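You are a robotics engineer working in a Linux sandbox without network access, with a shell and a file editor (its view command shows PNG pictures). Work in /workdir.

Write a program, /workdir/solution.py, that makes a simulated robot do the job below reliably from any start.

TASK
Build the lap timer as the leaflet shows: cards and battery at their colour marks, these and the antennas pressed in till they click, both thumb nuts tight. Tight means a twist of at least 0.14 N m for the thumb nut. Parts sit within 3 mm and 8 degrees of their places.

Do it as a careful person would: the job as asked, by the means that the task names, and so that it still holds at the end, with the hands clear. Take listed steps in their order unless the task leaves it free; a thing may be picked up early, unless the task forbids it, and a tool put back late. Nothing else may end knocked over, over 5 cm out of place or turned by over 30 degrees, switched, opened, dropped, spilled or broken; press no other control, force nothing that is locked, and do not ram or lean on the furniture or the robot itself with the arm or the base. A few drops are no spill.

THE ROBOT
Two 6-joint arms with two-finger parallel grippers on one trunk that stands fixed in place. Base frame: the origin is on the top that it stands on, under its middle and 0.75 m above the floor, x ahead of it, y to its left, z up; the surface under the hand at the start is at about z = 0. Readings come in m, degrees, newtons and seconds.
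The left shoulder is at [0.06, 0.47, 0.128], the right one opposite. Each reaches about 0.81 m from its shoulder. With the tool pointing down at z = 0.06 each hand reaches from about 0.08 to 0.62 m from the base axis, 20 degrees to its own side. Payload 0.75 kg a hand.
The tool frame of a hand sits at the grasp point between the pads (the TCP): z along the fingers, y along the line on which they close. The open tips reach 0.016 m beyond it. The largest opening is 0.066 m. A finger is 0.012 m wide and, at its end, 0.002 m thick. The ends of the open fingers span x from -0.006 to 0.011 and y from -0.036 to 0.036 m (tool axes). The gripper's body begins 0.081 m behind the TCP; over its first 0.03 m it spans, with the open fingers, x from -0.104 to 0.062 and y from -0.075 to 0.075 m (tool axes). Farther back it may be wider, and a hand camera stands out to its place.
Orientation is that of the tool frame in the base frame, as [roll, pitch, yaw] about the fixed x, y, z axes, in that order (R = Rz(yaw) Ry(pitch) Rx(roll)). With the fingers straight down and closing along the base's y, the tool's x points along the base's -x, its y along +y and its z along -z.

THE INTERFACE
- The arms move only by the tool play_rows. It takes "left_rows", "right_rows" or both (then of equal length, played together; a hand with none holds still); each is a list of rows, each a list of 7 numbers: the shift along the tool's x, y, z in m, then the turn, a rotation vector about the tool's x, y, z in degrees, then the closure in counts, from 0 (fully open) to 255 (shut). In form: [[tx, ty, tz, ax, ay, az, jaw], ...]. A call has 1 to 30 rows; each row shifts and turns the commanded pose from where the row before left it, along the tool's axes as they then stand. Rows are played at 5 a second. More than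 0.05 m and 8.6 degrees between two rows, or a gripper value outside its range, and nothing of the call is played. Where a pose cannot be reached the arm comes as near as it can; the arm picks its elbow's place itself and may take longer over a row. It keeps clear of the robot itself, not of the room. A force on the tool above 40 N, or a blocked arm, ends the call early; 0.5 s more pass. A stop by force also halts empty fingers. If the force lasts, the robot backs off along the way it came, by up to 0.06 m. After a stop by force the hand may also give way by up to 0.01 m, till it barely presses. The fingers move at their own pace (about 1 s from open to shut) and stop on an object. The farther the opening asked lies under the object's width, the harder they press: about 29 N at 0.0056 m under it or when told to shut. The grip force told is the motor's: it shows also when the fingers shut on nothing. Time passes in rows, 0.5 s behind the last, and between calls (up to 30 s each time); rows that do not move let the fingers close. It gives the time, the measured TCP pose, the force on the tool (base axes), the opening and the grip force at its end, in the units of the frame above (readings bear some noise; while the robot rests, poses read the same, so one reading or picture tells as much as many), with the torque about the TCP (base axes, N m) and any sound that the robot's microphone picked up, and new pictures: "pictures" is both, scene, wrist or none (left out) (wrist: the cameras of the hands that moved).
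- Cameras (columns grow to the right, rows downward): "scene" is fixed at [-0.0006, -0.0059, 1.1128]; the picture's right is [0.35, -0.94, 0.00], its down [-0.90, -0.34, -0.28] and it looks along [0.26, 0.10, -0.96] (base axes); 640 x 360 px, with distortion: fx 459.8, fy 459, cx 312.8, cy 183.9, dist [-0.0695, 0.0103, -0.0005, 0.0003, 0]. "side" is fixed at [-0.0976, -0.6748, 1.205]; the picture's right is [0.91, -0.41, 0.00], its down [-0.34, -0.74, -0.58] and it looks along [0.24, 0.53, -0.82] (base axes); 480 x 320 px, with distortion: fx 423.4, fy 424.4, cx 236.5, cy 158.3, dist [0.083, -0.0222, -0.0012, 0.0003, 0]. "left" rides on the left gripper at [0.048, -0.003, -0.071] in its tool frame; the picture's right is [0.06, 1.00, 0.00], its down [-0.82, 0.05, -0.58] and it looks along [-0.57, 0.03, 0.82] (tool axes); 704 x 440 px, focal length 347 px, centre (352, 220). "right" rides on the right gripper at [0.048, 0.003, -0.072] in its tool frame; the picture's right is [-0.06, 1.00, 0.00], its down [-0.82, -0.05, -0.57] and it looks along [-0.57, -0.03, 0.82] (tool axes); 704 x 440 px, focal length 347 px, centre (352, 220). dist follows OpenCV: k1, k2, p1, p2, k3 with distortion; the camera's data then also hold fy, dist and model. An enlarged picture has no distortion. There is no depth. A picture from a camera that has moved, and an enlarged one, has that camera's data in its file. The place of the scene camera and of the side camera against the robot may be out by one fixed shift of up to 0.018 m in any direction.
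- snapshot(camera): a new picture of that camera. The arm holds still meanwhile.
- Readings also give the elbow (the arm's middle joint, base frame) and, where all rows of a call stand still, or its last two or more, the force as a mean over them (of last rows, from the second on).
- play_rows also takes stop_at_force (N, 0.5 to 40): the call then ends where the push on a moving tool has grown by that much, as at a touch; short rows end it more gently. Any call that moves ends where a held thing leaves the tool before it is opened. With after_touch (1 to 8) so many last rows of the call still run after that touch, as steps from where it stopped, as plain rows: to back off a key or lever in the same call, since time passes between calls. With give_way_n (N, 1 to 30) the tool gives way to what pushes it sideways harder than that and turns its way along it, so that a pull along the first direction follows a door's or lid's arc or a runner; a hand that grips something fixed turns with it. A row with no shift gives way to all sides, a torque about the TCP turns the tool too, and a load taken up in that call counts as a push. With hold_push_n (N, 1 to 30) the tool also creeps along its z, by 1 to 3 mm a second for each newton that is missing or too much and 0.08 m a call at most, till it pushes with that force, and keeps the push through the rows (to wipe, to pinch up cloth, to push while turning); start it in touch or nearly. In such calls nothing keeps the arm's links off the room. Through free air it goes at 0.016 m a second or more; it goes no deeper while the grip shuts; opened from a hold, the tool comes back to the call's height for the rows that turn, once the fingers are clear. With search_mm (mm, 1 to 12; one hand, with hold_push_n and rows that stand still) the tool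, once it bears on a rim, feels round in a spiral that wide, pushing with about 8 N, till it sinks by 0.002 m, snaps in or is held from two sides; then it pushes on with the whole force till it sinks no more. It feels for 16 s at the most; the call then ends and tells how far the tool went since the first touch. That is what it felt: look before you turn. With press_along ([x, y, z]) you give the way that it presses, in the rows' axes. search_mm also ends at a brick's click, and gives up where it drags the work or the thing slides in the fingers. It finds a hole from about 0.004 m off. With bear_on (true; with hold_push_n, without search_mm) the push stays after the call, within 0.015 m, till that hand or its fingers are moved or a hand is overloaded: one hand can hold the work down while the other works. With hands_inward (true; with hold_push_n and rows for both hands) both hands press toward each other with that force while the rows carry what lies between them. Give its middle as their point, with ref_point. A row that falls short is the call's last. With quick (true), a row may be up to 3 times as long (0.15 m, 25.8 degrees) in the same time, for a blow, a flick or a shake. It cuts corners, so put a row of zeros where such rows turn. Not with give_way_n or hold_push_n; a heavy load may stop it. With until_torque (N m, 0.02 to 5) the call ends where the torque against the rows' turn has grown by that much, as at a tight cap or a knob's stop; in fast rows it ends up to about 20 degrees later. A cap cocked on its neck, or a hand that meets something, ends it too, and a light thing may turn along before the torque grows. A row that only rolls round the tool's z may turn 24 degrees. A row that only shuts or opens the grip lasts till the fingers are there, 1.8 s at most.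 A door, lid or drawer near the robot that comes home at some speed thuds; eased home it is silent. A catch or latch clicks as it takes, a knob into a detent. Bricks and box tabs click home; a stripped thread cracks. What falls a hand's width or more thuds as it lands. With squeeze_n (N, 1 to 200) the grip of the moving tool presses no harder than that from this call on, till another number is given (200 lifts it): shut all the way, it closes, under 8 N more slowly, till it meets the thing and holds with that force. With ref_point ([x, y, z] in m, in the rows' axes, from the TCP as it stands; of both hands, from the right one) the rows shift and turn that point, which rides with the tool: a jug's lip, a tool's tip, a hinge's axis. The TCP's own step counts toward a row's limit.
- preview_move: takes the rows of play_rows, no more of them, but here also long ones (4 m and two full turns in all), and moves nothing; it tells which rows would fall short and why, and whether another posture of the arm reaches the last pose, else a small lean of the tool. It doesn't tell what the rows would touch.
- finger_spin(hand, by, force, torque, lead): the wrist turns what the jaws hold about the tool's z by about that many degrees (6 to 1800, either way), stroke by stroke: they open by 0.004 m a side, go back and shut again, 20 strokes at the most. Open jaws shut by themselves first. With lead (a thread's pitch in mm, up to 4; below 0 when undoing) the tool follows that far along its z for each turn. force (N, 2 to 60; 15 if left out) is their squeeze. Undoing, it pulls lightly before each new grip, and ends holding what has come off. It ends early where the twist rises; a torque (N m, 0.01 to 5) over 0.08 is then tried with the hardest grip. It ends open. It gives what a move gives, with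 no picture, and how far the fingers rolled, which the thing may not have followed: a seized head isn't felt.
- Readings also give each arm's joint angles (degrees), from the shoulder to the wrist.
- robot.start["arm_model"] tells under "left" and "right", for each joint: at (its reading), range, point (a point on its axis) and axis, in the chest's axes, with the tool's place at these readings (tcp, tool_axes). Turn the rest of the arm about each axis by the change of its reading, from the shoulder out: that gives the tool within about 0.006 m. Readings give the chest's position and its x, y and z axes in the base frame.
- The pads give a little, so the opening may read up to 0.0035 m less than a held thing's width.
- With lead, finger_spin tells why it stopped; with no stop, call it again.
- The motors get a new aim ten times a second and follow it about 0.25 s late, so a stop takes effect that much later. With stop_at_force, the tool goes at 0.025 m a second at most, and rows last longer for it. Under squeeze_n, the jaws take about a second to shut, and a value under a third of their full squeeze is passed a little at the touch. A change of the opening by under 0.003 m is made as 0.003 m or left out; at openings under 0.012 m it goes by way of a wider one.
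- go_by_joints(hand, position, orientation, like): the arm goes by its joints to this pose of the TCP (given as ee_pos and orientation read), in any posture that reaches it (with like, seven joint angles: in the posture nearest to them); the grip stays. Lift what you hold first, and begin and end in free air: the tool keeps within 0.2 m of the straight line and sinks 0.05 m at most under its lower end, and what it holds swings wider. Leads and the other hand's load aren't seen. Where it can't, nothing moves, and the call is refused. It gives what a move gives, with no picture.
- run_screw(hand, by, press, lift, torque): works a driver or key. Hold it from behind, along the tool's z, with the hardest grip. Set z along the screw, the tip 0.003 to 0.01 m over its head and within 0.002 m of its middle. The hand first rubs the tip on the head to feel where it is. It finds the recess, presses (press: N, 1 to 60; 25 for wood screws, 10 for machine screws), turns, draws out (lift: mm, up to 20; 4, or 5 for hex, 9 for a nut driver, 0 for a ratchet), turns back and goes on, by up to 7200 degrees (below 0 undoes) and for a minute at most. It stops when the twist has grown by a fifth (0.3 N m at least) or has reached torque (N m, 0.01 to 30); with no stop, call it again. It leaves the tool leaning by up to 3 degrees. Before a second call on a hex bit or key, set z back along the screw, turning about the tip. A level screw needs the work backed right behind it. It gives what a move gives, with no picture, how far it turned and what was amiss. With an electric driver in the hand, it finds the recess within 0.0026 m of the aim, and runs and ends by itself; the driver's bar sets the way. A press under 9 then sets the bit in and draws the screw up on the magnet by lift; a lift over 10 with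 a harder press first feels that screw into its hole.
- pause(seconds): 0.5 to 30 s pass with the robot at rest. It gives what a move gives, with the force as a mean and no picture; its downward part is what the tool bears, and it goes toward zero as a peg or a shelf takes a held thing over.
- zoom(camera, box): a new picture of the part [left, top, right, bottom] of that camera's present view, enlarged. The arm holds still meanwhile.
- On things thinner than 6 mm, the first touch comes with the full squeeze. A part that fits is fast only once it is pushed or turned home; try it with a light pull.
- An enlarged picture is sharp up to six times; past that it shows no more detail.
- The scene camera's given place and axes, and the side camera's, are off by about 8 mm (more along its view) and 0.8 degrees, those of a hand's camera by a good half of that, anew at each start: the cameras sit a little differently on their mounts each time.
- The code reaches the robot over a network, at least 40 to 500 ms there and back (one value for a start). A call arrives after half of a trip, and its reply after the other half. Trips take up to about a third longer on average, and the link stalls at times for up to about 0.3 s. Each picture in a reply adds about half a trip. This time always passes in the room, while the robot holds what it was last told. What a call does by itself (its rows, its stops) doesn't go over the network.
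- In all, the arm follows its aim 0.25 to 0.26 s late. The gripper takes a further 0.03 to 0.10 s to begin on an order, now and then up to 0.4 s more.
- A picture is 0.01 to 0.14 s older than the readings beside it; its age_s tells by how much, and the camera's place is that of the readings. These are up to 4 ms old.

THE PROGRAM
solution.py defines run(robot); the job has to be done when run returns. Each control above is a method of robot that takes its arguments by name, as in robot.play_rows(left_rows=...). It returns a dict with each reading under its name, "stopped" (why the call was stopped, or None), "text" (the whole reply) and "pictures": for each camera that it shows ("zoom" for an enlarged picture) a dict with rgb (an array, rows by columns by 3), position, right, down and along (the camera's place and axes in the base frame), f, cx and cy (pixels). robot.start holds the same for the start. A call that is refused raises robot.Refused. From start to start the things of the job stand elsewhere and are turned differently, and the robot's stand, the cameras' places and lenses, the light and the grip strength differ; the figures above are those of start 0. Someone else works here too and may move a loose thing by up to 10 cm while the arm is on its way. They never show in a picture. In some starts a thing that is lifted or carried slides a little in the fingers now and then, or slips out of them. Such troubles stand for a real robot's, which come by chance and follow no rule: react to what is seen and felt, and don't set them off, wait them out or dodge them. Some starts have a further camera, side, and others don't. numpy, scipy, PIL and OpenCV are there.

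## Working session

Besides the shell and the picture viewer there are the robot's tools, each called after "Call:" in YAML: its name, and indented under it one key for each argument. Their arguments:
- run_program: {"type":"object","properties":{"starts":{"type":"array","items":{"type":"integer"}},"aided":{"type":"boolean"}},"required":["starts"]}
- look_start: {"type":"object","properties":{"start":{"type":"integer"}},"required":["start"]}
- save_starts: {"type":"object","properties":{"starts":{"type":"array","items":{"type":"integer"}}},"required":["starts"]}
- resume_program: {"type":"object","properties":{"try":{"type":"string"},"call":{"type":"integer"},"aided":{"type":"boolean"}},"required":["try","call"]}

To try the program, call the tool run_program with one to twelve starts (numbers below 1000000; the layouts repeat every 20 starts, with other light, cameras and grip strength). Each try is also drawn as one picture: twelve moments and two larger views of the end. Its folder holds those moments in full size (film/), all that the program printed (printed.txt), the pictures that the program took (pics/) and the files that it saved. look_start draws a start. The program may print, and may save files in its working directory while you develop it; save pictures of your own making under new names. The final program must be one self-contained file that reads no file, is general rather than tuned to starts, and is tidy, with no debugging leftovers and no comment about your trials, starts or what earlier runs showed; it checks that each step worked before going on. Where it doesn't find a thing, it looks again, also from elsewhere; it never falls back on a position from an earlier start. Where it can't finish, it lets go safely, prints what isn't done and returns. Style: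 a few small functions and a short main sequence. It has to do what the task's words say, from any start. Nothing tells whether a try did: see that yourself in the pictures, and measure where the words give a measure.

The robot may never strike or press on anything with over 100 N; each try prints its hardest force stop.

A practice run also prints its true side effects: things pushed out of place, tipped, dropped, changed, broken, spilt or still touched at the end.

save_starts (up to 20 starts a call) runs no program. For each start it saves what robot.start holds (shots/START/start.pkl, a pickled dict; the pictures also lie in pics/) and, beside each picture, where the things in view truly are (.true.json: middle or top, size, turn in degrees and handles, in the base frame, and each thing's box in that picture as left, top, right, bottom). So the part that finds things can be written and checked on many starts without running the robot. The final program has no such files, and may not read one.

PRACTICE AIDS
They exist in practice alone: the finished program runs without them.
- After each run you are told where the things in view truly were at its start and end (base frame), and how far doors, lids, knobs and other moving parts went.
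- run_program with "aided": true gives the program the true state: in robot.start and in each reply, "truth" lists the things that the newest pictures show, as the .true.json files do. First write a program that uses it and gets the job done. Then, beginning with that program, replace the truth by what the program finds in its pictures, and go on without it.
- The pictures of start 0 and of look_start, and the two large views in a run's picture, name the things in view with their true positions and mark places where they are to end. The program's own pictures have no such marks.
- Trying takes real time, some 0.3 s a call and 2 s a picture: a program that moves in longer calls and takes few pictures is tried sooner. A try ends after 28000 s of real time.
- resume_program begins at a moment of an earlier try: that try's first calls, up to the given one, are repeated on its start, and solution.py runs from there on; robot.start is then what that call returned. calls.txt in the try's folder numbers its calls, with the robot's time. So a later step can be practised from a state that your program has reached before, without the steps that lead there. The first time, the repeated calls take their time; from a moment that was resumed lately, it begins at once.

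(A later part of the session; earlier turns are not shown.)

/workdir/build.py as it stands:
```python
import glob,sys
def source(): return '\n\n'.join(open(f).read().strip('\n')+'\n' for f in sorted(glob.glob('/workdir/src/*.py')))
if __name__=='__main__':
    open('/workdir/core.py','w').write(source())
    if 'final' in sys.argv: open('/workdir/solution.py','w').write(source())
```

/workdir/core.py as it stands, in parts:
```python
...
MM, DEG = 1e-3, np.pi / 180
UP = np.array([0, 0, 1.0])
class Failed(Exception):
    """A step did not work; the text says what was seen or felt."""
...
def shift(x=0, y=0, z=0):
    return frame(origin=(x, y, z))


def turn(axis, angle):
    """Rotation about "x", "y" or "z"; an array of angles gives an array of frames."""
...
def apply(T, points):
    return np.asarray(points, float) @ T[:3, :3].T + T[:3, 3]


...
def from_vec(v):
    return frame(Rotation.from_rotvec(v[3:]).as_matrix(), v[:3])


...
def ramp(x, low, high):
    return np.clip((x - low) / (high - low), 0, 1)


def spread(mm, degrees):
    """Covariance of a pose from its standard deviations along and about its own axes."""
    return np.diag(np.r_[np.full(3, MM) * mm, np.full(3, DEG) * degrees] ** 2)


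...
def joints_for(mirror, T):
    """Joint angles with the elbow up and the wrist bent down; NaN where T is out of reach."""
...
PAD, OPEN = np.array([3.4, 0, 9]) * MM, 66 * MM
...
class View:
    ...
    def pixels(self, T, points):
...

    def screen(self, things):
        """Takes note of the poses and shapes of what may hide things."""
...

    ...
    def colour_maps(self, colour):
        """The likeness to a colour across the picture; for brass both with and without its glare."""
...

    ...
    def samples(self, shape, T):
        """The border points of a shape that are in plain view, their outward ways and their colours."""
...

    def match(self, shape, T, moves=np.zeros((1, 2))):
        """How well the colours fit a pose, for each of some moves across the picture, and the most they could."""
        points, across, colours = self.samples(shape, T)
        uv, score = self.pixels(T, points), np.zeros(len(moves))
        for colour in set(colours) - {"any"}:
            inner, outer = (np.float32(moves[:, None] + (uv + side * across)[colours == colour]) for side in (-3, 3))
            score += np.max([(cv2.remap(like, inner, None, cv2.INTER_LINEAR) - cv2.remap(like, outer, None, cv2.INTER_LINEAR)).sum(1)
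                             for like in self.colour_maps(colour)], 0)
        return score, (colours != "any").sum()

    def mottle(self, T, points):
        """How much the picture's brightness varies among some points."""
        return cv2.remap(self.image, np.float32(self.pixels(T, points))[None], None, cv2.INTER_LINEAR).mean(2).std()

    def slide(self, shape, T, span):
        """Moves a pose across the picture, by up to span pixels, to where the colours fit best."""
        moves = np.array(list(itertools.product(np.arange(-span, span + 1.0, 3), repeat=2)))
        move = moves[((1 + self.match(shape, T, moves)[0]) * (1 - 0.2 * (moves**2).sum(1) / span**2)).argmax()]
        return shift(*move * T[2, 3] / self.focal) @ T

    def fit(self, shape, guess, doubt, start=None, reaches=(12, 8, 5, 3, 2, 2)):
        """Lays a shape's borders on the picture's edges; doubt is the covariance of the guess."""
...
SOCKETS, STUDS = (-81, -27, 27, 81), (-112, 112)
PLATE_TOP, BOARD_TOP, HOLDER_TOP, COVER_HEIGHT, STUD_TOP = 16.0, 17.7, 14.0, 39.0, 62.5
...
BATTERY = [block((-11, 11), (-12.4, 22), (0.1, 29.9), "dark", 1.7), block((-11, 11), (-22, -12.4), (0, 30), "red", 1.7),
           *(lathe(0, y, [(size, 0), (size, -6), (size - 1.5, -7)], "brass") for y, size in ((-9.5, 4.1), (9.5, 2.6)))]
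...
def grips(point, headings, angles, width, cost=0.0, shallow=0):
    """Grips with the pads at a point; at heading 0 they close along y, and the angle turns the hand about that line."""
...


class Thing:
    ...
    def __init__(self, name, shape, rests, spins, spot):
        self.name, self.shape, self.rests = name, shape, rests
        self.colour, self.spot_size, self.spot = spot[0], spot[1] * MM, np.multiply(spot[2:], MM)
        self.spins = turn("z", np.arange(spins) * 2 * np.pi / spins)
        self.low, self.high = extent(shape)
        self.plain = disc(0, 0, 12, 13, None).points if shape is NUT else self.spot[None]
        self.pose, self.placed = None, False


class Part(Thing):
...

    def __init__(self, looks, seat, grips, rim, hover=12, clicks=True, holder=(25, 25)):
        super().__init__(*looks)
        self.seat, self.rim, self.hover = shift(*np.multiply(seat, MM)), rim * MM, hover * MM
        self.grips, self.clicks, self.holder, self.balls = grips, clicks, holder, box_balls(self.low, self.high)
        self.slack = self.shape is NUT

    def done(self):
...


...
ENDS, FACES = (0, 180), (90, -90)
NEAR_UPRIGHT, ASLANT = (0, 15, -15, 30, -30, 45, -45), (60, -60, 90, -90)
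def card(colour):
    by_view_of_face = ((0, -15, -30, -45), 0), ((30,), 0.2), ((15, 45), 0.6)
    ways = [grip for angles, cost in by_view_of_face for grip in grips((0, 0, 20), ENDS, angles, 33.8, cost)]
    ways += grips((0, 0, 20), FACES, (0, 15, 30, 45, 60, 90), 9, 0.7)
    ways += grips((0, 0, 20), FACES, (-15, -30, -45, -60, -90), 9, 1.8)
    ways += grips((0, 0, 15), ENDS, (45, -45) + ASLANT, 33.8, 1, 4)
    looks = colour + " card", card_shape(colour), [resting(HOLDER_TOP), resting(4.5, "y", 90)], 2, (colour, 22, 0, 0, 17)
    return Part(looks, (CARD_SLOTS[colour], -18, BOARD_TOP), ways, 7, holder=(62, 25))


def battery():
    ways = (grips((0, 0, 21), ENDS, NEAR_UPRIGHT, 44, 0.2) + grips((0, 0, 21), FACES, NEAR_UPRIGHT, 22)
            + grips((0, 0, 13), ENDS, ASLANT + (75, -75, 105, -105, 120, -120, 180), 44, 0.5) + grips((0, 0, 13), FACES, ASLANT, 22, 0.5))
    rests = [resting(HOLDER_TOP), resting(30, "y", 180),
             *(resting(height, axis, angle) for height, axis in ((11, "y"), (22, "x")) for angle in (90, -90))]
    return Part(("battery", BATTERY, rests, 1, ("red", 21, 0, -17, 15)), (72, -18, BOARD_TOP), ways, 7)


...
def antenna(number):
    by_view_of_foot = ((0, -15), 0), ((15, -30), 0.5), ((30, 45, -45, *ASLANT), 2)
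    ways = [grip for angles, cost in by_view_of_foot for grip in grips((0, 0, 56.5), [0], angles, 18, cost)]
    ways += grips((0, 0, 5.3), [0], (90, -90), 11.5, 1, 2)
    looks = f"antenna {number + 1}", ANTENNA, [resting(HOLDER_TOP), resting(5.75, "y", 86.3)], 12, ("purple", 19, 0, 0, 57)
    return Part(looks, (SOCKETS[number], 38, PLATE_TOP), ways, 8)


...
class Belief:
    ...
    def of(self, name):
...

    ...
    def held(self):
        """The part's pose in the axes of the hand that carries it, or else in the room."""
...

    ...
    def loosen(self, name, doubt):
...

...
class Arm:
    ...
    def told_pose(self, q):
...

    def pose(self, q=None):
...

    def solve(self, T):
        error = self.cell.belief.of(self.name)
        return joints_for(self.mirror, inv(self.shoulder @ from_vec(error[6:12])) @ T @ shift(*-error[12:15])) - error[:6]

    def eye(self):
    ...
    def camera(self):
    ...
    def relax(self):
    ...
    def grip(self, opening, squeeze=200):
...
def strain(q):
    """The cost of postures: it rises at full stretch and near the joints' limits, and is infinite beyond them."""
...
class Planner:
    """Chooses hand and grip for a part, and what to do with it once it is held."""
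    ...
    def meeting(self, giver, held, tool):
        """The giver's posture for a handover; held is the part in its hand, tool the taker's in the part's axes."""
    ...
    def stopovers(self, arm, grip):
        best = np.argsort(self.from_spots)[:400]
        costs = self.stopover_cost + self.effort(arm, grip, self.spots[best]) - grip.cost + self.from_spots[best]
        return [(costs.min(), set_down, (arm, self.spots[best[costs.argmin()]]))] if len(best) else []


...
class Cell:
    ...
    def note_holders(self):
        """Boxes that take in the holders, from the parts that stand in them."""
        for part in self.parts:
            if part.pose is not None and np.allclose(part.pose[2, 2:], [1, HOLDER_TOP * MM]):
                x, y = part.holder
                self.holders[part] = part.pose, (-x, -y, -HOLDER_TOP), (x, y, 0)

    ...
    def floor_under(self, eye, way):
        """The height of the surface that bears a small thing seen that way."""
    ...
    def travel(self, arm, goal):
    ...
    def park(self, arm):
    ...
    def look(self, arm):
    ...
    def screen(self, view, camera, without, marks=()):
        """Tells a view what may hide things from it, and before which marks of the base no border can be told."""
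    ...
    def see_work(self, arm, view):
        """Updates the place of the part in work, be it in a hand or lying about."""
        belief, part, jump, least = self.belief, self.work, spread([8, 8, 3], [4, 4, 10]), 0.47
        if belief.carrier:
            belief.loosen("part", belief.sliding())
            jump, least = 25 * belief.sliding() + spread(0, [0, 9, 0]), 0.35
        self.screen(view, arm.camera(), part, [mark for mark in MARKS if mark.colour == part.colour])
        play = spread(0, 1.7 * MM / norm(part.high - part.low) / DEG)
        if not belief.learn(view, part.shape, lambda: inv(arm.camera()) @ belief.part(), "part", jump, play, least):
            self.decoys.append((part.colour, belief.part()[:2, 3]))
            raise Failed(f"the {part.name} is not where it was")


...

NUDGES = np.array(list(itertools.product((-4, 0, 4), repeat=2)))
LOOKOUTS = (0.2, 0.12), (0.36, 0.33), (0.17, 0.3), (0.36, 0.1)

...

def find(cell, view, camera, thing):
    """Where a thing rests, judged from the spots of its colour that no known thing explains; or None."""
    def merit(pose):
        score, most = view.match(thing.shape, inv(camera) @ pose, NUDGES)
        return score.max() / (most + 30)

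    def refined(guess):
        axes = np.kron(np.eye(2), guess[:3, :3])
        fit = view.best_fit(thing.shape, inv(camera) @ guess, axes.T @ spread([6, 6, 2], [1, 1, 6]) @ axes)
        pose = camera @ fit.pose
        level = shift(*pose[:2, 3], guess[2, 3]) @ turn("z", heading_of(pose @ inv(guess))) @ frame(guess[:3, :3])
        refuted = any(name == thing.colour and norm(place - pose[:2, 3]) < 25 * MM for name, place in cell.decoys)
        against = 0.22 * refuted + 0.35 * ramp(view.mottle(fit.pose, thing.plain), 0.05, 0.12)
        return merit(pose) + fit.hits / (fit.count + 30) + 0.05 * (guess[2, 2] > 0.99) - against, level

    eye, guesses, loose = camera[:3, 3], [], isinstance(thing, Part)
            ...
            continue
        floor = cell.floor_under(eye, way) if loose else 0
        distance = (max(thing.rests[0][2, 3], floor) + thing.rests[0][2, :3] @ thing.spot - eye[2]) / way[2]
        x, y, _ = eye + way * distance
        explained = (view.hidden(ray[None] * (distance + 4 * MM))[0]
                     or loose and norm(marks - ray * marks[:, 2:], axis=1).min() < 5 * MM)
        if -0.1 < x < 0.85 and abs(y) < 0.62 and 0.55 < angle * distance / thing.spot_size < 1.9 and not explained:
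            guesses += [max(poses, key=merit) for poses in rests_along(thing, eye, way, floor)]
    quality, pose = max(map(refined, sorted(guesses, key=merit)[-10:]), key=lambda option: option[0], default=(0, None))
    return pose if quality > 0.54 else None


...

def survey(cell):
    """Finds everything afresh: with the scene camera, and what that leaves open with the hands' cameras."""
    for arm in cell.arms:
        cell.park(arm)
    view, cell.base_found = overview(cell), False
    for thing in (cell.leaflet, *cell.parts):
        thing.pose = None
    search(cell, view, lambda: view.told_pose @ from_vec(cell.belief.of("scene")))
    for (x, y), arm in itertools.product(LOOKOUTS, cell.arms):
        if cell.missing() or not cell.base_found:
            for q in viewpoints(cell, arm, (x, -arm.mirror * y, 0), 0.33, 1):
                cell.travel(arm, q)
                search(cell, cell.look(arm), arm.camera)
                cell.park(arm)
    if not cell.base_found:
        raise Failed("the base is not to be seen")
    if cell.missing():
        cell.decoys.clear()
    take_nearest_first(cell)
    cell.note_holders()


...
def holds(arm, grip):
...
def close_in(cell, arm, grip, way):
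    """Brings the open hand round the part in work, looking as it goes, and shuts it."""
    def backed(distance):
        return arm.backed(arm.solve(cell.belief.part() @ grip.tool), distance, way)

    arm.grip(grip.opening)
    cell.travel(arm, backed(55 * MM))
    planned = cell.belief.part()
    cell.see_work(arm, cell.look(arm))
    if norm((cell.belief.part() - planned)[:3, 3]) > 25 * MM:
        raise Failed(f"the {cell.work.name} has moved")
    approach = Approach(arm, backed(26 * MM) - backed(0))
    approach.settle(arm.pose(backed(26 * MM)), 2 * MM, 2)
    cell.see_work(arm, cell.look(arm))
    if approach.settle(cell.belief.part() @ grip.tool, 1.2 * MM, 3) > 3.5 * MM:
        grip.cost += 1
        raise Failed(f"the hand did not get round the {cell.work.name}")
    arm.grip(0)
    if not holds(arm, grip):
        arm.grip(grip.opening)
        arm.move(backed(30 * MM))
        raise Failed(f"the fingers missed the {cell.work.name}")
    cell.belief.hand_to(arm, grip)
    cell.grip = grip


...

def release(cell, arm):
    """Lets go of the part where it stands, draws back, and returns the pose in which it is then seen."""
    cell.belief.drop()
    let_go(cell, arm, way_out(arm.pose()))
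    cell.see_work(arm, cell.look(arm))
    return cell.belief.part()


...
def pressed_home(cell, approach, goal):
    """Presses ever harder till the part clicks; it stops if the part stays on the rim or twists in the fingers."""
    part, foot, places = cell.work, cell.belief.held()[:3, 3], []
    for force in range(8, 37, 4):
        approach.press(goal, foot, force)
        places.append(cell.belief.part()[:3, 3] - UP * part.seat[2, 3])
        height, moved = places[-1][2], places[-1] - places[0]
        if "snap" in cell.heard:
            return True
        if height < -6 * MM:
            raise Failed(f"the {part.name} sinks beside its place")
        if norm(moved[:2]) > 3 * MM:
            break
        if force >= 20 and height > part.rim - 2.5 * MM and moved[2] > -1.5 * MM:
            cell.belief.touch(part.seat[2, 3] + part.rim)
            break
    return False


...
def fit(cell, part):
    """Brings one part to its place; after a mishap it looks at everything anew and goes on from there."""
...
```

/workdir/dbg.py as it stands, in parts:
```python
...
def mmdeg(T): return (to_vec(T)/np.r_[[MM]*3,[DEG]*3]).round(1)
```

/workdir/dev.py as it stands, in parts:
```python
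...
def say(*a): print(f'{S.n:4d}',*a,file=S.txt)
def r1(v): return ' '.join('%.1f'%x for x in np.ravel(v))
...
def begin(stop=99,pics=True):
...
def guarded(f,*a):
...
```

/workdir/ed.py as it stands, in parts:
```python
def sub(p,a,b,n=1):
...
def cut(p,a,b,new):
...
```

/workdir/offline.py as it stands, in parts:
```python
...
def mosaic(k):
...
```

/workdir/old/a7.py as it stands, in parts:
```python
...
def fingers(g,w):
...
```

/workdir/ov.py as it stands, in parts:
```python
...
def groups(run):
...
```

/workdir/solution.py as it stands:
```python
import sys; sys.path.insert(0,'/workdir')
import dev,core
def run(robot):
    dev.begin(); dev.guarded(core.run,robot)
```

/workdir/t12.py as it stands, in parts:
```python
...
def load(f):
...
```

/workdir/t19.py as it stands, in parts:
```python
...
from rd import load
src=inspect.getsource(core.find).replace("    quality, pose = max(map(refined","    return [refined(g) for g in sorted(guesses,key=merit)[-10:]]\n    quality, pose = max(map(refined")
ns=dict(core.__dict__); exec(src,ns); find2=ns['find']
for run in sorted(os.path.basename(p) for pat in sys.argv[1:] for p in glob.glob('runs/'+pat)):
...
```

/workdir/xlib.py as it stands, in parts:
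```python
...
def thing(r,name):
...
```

```bash
cd /workdir && cp core.py keep/core_034.py && cat ed.py && python3 - <<'E'
from ed import *
# --- merit as a View method
cut('3_','    def match(self','    def mottle','''    def match(self, shape, T, span, step):
        """How well the colours fit a pose at each of some moves across the picture, the most they could, the moves."""
        moves = np.array(list(itertools.product(np.arange(-span, span + 1.0, step), repeat=2)))
        points, across, colours = self.samples(shape, T)
        uv, score = self.pixels(T, points), np.zeros(len(moves))
        for colour in set(colours) - {"any"}:
            sides = [np.float32(moves[:, None] + (uv + side * across)[colours == colour]) for side in (-3, 3)]
            steps = [np.subtract(*(cv2.remap(like, side, None, cv2.INTER_LINEAR) for side in sides)).sum(1)
                     for like in self.colour_maps(colour)]
            score += np.max(steps, 0)
        return score, (colours != "any").sum(), moves

    def merit(self, shape, T, span=4):
        """About the share of a shape's borders that the colours bear out, within span pixels of a pose."""
        score, most, _ = self.match(shape, T, span, 4)
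        return score.max() / (most + 30)

''')
sub('3_','''        moves = np.array(list(itertools.product(np.arange(-span, span + 1.0, 3), repeat=2)))
        move = moves[((1 + self.match(shape, T, moves)[0]) * (1 - 0.2 * (moves**2).sum(1) / span**2)).argmax()]
''','''        score, _, moves = self.match(shape, T, span, 3)
        move = moves[((1 + score) * (1 - 0.2 * (moves**2).sum(1) / span**2)).argmax()]
''')
sub('8_','NUDGES = np.array(list(itertools.product((-4, 0, 4), repeat=2)))\n','')
sub('8_','''        score, most = view.match(thing.shape, inv(camera) @ pose, NUDGES)
        return score.max() / (most + 30)
''','''        return view.merit(thing.shape, inv(camera) @ pose)
''')
sub('8_','''        refuted = any(name == thing.colour and norm(place - pose[:2, 3]) < 25 * MM for name, place in cell.decoys)
        against = 0.22 * refuted + 0.35 * ramp(view.mottle(fit.pose, thing.plain), 0.05, 0.12)
        return merit(pose) + fit.hits / (fit.count + 30) + 0.05 * (guess[2, 2] > 0.99) - against, level
''','''        refuted = [T for colour, T in cell.decoys if colour == thing.colour and norm((T - pose)[:2, 3]) < 25 * MM]
        against = 0.22 * bool(refuted) + 0.15 * sum(T[2, :3] @ pose[2, :3] > 0.8 for T in refuted)
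        against += 0.35 * ramp(view.mottle(fit.pose, thing.plain), 0.05, 0.12)
        return merit(pose) + fit.hits / (fit.count + 30) + thing.upright_odds * (guess[2, 2] > 0.99) - against, level
''')
sub('7_','self.decoys.append((part.colour, belief.part()[:2, 3]))','self.decoys.append((part.colour, belief.part()))')
sub('4_','''        self.pose, self.placed = None, False
''','''        self.upright_odds = -0.12 if shape is BATTERY else 0.05
        self.pose, self.placed = None, False
''')
# --- grips
sub('4_','''((30,), 0.2), ((15, 45), 0.6)''','''((30,), 0.3), ((15,), 0.8), ((45,), 2)''')
sub('4_','''    ways += grips((0, 0, 15), ENDS, (45, -45) + ASLANT, 33.8, 1, 4)
''','''    ways += grips((0, 0, 15), ENDS, (-45, *ASLANT), 33.8, 1, 4) + grips((0, 0, 15), ENDS, (45,), 33.8, 2, 4)
''')
sub('4_','''    ways = (grips((0, 0, 21), ENDS, NEAR_UPRIGHT, 44, 0.2) + grips((0, 0, 21), FACES, NEAR_UPRIGHT, 22)
            + grips((0, 0, 13), ENDS, ASLANT + (75, -75, 105, -105, 120, -120, 180), 44, 0.5) + grips((0, 0, 13), FACES, ASLANT, 22, 0.5))
''','''    ways = grips((0, 0, 21), ENDS, NEAR_UPRIGHT, 44, 0.2) + grips((0, 0, 21), FACES, NEAR_UPRIGHT, 22)
    ways += grips((0, 0, 13), ENDS, (*ASLANT, 75, -75, 105, -105, 120, -120, 180), 44, 0.5)
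    ways += grips((0, 0, 13), FACES, ASLANT, 22, 0.5)
''')
sub('6_','''        best = np.argsort(self.from_spots)[:400]
''','''        best = np.argsort(self.from_spots + strain(arm.solve(self.spots @ grip.tool)))[:400]
''')
sub('5_','''        return joints_for(self.mirror, inv(self.shoulder @ from_vec(error[6:12])) @ T @ shift(*-error[12:15])) - error[:6]
''','''        from_shoulder = inv(self.shoulder @ from_vec(error[6:12])) @ T @ shift(*-error[12:15])
        return joints_for(self.mirror, from_shoulder) - error[:6]
''')
# --- actions
sub('9_','''        raise Failed(f"the hand did not get round the {cell.work.name}")
    arm.grip(0)
    if not holds(arm, grip):''','''        raise Failed(f"the hand did not get round the {cell.work.name}")
    arm.relax()
    arm.grip(0)
    if not holds(arm, grip):''')
sub('9_','''def release(cell, arm):''','''def inspect(cell, arm):
    """Shows the held part to the other hand's camera, which sees from the side how it has turned in the fingers."""
    def merit(angle):
        turned = arm.pose() @ shift(*PAD) @ turn("y", angle) @ shift(*-PAD) @ belief.held()
        return view.merit(part.shape, inv(other.camera()) @ turned, 20)

    belief, part, other = cell.belief, cell.work, cell.other(arm)
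    middle = apply(belief.held(), (part.low + part.high) / 2)
    tool = inv(belief.held()) @ shift(*middle) @ turn("x", 125 * DEG) @ shift(z=-75 * MM)
    cell.travel(arm, Planner(cell, part).meeting(arm, belief.held(), tool))
    other.grip(OPEN)
    cell.travel(other, other.solve(belief.part() @ tool))
    view = cell.look(other)
    cell.screen(view, other.camera(), part)
    belief.of("part")[4] += max(np.arange(-80, 81, 8) * DEG, key=merit)
    belief.loosen("part", spread([3, 0, 3], [0, 6, 0]))
    cell.see_work(other, view)
    cell.park(other)


def release(cell, arm):''')
sub('9_','''        if norm(moved[:2]) > 3 * MM:
            break
''','''        if norm(moved[:2]) > 3 * MM:
            raise Failed(f"the {part.name} twists in the fingers")
''')
sub('9_','''it stops if the part stays on the rim or twists in the fingers."""''','''it stops if the part stays on the rim."""''')
sub('A_','''                survey(cell)
            while not part.done():
                advance''','''                survey(cell)
                if cell.belief.carrier and part.clicks:
                    inspect(cell, cell.belief.carrier)
            while not part.done():
                advance''')
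E
python3 build.py && grep -n "twist\|press" runs/032_*/log.txt | grep press | awk '{print}' | wc -l; python3 - <<'E'
# how often would the lateral rule have fired in successful presses?
import glob,numpy as np
for d in sorted(glob.glob('/workdir/runs/03[124]*')+glob.glob('/workdir/runs/028*')):
    seq=[]
    for l in open(d+'/log.txt'):
        w=l.split()
        if len(w)>5 and w[1]=='press' and w[2]!='4':
            if w[2]=='8': seq=[]
            seq.append(np.array(w[3:6],float)); m=np.linalg.norm((seq[-1]-seq[0])[:2])
            if m>2.4: print(d[-12:],w[0],w[2],round(m,1),seq[-1][2],'SNAP' if 'snap' in prev else '')
        prev=l
E
```

```text
def sub(p,a,b,n=1):
    import glob
    p=glob.glob(f'/workdir/src/{p}*')[0] if '/' not in p else p
    s=open(p).read(); assert s.count(a)>=1,(p,a); assert n==0 or s.count(a)==n,(p,a,s.count(a)); open(p,'w').write(s.replace(a,b))
def cut(p,a,b,new):
    import glob
    p=glob.glob(f'/workdir/src/{p}*')[0]; s=open(p).read(); i=s.index(a); j=s.index(b,i+1) if b else len(s); open(p,'w').write(s[:i]+new+s[j:])
278
028_start214 103 24 2.8 0.1 SNAP
028_start214 817 12 3.0 -7.1 
028_start214 818 16 3.0 -8.6 
028_start214 819 20 2.7 -8.6 
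028_start214 820 24 2.8 -8.7 
028_start214 821 28 2.6 -8.7 
028_start214 822 32 2.5 -8.7 
028_start214 823 36 3.1 -8.9 
028_start214 837 12 3.0 -8.8 
028_start214 838 16 2.7 -9.2 
028_start214 839 20 2.7 -9.1 
028_start214 841 28 2.5 -9.2 
028_start214 842 32 2.4 -9.2 
028_start214 843 36 3.0 -9.5 
028_start214 861 12 2.6 -6.7 
028_start214 862 16 4.5 -9.3 
028_start214 863 20 3.5 -9.6 
028_start214 864 24 3.0 -9.7 
028_start214 865 28 2.6 -9.6 
028_start214 866 32 2.4 -9.7 
028_start214 867 36 3.1 -9.8 
028_start214 890 16 3.8 -9.7 
028_start214 891 20 3.6 -9.7 
028_start214 892 24 3.6 -9.8 
028_start214 893 28 3.5 -9.8 
028_start214 894 32 3.7 -9.9 
028_start214 918 16 3.9 -9.1 
028_start214 920 24 2.5 -9.4 
028_start214 921 28 2.6 -9.5 
028_start214 922 32 3.2 -9.5 
028_start214 946 16 3.6 -9.7 
028_start214 951 36 3.4 -10.1 
028_start214 965 12 3.5 -7.8 
028_start214 966 16 4.9 -9.7 
028_start214 967 20 5.0 -9.8 
028_start214 968 24 4.0 -10.0 
028_start214 969 28 4.0 -10.0 
028_start214 970 32 4.1 -10.0 
028_start214 971 36 4.7 -10.1 
028_start214 985 12 5.4 -8.2 
028_start214 986 16 4.9 -10.1 
028_start214 987 20 4.9 -10.1 
028_start214 988 24 4.7 -10.2 
028_start214 989 28 4.7 -10.2 
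028_start214 990 32 4.7 -10.3 
028_start214 991 36 5.3 -10.3 
028_start214 1005 12 2.9 -7.6 
028_start214 1006 16 5.0 -10.2 
028_start214 1007 20 4.3 -10.2 
028_start214 1008 24 4.3 -10.3 
028_start214 1009 28 4.3 -10.4 
028_start214 1010 32 4.4 -10.5 
028_start214 1011 36 4.5 -10.3 
028_start214 1047 16 2.4 -0.9 
028_start214 1048 20 2.7 -1.0 
028_start214 1049 24 2.7 -1.2 
028_start214 1050 28 3.0 -1.3 
028_start214 1051 32 3.8 -2.2 
028_start214 1052 36 3.4 -2.6 SNAP
031_start232 1152 20 4.0 -1.0 SNAP
031_start232 1293 20 2.8 6.2 
031_start232 1294 24 3.0 6.0 
031_start232 1295 28 3.1 5.7 
031_start232 1296 32 7.6 1.2 
031_start232 1297 36 7.5 0.7 
032_start252 216 20 5.9 3.0 
032_start252 217 24 7.2 1.1 
032_start252 218 28 7.0 0.9 
032_start252 219 32 7.2 -0.0 
032_start252 220 36 7.6 -2.2 
032_start252 239 16 3.2 3.5 
032_start252 240 20 3.2 3.4 
032_start252 241 24 3.1 3.3 
032_start252 242 28 3.3 2.7 
032_start252 243 32 3.3 1.3 
032_start252 244 36 3.9 -5.3 
034_start261 423 20 3.2 6.9 
034_start261 577 28 4.1 -12.6 
034_start261 957 20 3.1 -4.7 
034_start261 979 12 3.0 -6.6 
034_start263 615 20 3.1 9.4 
034_start263 631 24 2.4 3.0 
034_start263 632 28 5.5 -2.0 
034_start266 801 24 2.4 3.7 
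034_start272 205 20 5.7 2.2 
034_start272 220 16 3.1 -0.4 
034_start272 235 16 2.7 -2.8 
034_start272 236 20 6.6 -7.8 
```

```bash
cd /workdir
(OMP_NUM_THREADS=1 python3 t5.py 2 17 12 > v/t5.txt 2>&1 &) ; OMP_NUM_THREADS=1 python3 t6.py 12 4 6; sleep 10; cat v/t5.txt; cat lg.py
cat > x35.py <<'E'
import sys; sys.path.insert(0,'/workdir')
import dev,core,copy,numpy as np
from core import *
done=set(); _insert=core.insert; rng=np.random.default_rng()
def insert(cell,arm,spin):
    k=cell.parts.index(cell.work)
    if k in (0,3,4,9) and k not in done:
        done.add(k); b=cell.belief; st,db,h=b.state.copy(),b.doubt.copy(),b.held(); a=rng.uniform(-45,45)
        b.of('part')[4]+=a*DEG; b.of('part')[[0,2]]+=rng.normal(0,2*MM,2)
        try: core.inspect(cell,arm); dev.say('INSPECT',cell.work.name,'by %.0f'%a,dev.r1(dev.mmdeg(inv(h)@b.held())))
        except Failed as e: dev.say('INSPECT BAD',cell.work.name,'by %.0f'%a); cell.park(cell.other(arm))
        b.state,b.doubt=st,db
    _insert(cell,arm,spin)
core.insert=insert
def run(robot):
    dev.begin(); dev.guarded(core.run,robot)
E
cp x35.py solution.py
```

```text
12 55s 381 55 re:Rw34t45cq124 ye:Lw9t30q63 bl:Rw34t30cq124 or:Lw9t45q86 ba:Rw44t45cq127 co:Lw58t0>t0g19Rw58t0P127>t0g16 th:Rw20t0>t0g4Tr320 th:Rw20t30>t29g-0Tr320 an:Rw18t0q112 an:Rw18t0q119 an:Rw18t0q125 an:Rw18t0P62q130
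4 63s 393 55 re:Rw34t45cq109 ye:Lw9t45q63 bl:Rw34t30q77 or:Lw9t30q62 ba:Lw44t0Rw22t39q107 co:Lw58t15>t15g18Rw58t0P99>t0g16 th:Rw20t0>t1g3Tr320 th:Rw20t0>t1g4Tr320 an:Rw18t0q92 an:Rw18t0q102 an:Rw18t0q110 an:Rw18t0q116
6 37s 372 55 re:Lw34t30q57 ye:Lw34t30q61 bl:Lw34t15cq56 or:Lw34t0q54 ba:Lw44t0Rw22t39q91 co:Lw58t15P129>t15g16 th:Rw20t15P148P145>t15g2Tr320 th:Rw20t0>t1g10Tr320 an:Rw18t0q75 an:Rw18t0q87 an:Rw18t0q96 an:Rw18t0q103
2 32s [-17.03  16.13] [2. 1. 2. 3. 2. 3. 3. 4. 2. 3. 3. 4.]
17 31s [-8.17  3.23] [ 2.  3.  2.  2. 16.  3.  2.  3.  3.  3.  3.  3.]
12 36s [ 2.65 -6.15] [3. 3. 3. 4. 2. 4. 2. 1. 2. 2. 2. 2.]
"""brief view of logs: lg.py RUN [pattern]"""
import sys,glob,re
for d in sorted(glob.glob(f'/workdir/runs/{sys.argv[1]}*'),key=lambda d:int(d.split('start')[1])):
    out=[]; lands=0
    for l in open(d+'/log.txt'):
        w=l.split()
        if len(w)<2: continue
        if w[1]=='land': lands+=1
        elif 'TAKE' in l: out.append(f"\n  {w[0]} "+' '.join(w[3:w.index('at')]))
        elif w[1]=='press': out.append(f"p{w[2]}:{w[5]}" + (f"({w[3]},{w[4]})" if w[2] in('8','4') else ''))
        elif w[1]=='stroke':
            if w[-1]=='True' or w[2]!='0.08': out.append(f"s{w[2][1:]}:{w[4]}{w[-1][0]}")
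            else: out.append('.')
        elif w[1]=='!' and 'torque grew' in l: pass
        elif w[1]=='!' and w[-1]=='snap' and len(w)==4: out.append('SNAP')
        elif w[1]=='!': out.append('['+' '.join(w[3:])[:70]+']')
        elif w[1] in('FAILED','GAVE','REFUSED'): out.append(f'<{w[0]} '+' '.join(w[1:])[:80]+'>')
        elif w[1] in('released','note'): out.append(' '.join(w[1:]))
        elif 'BAD' in l: out.append(f'BAD{w[0]}{w[2]}{w[3]}')
        elif len(w)>2 and w[2] in('HAND_OVER','SET_DOWN','SURVEY','TIGHTEN','MAKE_ROOM','GIVE_UP'): out.append(w[2][:4])
        elif len(w)>2 and w[2]=='END': out.append(f'END {w[0]} {w[1]} lands {lands}')
        elif 'Error' in l: out.append(l.strip())
    print(d.split('/')[-1],' '.join(out))
```

```bash
cd /workdir && cat > t23.py <<'E'
from offline import *
import core,inspect as I,ov,sys
src=I.getsource(core.find).replace("    quality, pose = max(map(refined","    return [refined(g) for g in sorted(guesses,key=merit)[-10:]]\n    quality, pose = max(map(refined")
ns=dict(core.__dict__); exec(src,ns); find2=ns['find']
def rep(tag,cell,v):
    new=battery(); cell.parts[4]=new; cell.decoys=[]; best={}
    for q,P in find2(cell,v,v.told_pose@from_vec(cell.belief.of('scene')),new):
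        key=tuple(np.round(P[2,:3]).astype(int)); best[key]=max(best.get(key,-9),q)
    print(tag,' '.join('%s:%.2f'%(''.join('0+-'[i] for i in k),q) for k,q in sorted(best.items(),key=lambda kv:-kv[1])),flush=True)
cell=pickle.load(open('v/cell17.pk','rb')); v,tr=mosaic(17); rep(117,cell,v)
print([t for t in tr if 'batt' in t['name'] or 'holder' in t['name']])
cv2.imwrite('v/a.png',(v.image[:,:,::-1]*255)[300:800,200:900])
for run in ('034_start277','032_start257'):
    g=ov.groups(run); ks=sorted(g); f=sorted(glob.glob(f'runs/{run}/ck_*.pk'))[0]; cell=pickle.load(open(f,'rb'))[0]
    for p in cell.parts: p.placed=False
    rep(run+f[-8:],cell,ov.view(g[ks[1]]))
E
python3 t23.py
```

```text
117 00+:0.52 -00:0.52 00-:0.51 +00:0.47 0+0:0.35 0-0:0.32
[{'name': 'timer battery', 'centre': [0.194, 0.233, 0.026], 'size': [0.044, 0.022, 0.037], 'yaw': 166.0, 'tilt': 0, 'foot_top_z': [0.007, 0.044]}, {'name': 'card holder', 'centre': [0.213, 0.308, 0.007], 'size': [0.2, 0.05, 0.014], 'yaw': -104.0, 'tilt': 0, 'foot_top_z': [0.0, 0.014]}, {'name': 'antenna holder', 'centre': [0.426, -0.245, 0.007], 'size': [0.19, 0.05, 0.014], 'yaw': -111.0, 'tilt': 0, 'foot_top_z': [0.0, 0.014]}]
034_start277ck_10.pk -00:0.67 +00:0.59 00+:0.56 00-:0.54 0-0:0.41 0+0:0.38
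032_start257/ck_0.pk 00+:0.79 00-:0.72 -00:0.60 +00:0.56 0-0:0.51 0+0:0.23[ WARN:0@1.414] global loadsave.cpp:1063 imwrite_ Unsupported depth image for selected encoder is fallbacked to CV_8U.
```

View /workdir/v/a.png

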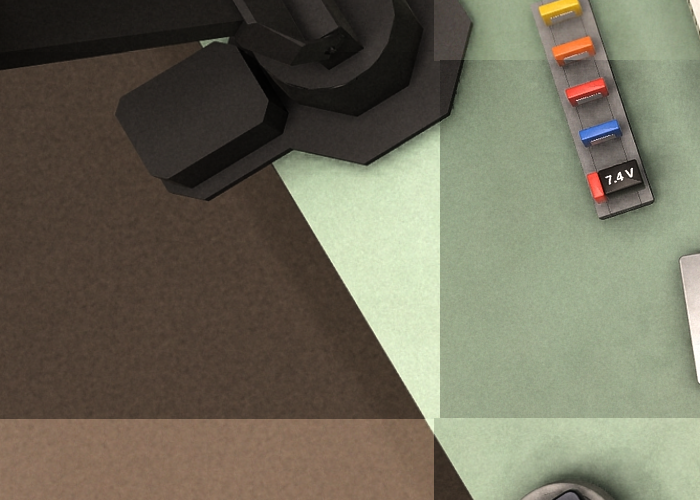

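```bash
cd /workdir && python3 - <<'E'
from ed import *
sub('4_','''        self.upright_odds = -0.12 if shape is BATTERY else 0.05
''','')
sub('8_','''        return merit(pose) + fit.hits / (fit.count + 30) + thing.upright_odds * (guess[2, 2] > 0.99) - against, level
''','''        return merit(pose) + fit.hits / (fit.count + 30) + odds(cell, thing, guess) - against, level
''')
sub('8_','''def find(cell, view, camera, thing):''','''def odds(cell, thing, pose):
    """What speaks for a pose before any picture: things mostly stand upright, but the battery only in a holder."""
    if pose[2, 2] < 0.99:
        return 0
    if thing.shape is not BATTERY:
        return 0.05
    return 0.15 if cell.floor_under(pose[:3, 3], -UP) else -0.12


def find(cell, view, camera, thing):''')
sub('7_','''        """Boxes that take in the holders, from the parts that stand in them."""
        for part in self.parts:
            if part.pose is not None and np.allclose''','''        """Boxes that take in the holders, from the cards and antennas that stand in them."""
        for part in self.parts:
            if part.holder and part.pose is not None and np.allclose''')
sub('4_','clicks=True, holder=(25, 25)):','clicks=True, holder=None):')
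sub('4_','(SOCKETS[number], 38, PLATE_TOP), ways, 8)','(SOCKETS[number], 38, PLATE_TOP), ways, 8, holder=(25, 25))')
E
python3 build.py; (OMP_NUM_THREADS=1 python3 t5.py 17 0 > v/t5.txt 2>&1 &) ; python3 t23.py 2>&1 | grep -v name; sleep 45; cat v/t5.txt
```

```text
117 00+:0.79 -00:0.52 00-:0.51 +00:0.47 0+0:0.35 0-0:0.32
[ WARN:0@1.545] global loadsave.cpp:1063 imwrite_ Unsupported depth image for selected encoder is fallbacked to CV_8U.
034_start277ck_10.pk 00+:0.83 -00:0.67 +00:0.59 00-:0.54 0-0:0.41 0+0:0.38
032_start257/ck_0.pk 00+:1.06 00-:0.72 -00:0.60 +00:0.56 0-0:0.51 0+0:0.23
17 32s [-8.17  3.23] [2. 3. 2. 2. 1. 3. 2. 3. 3. 3. 3. 3.]
```

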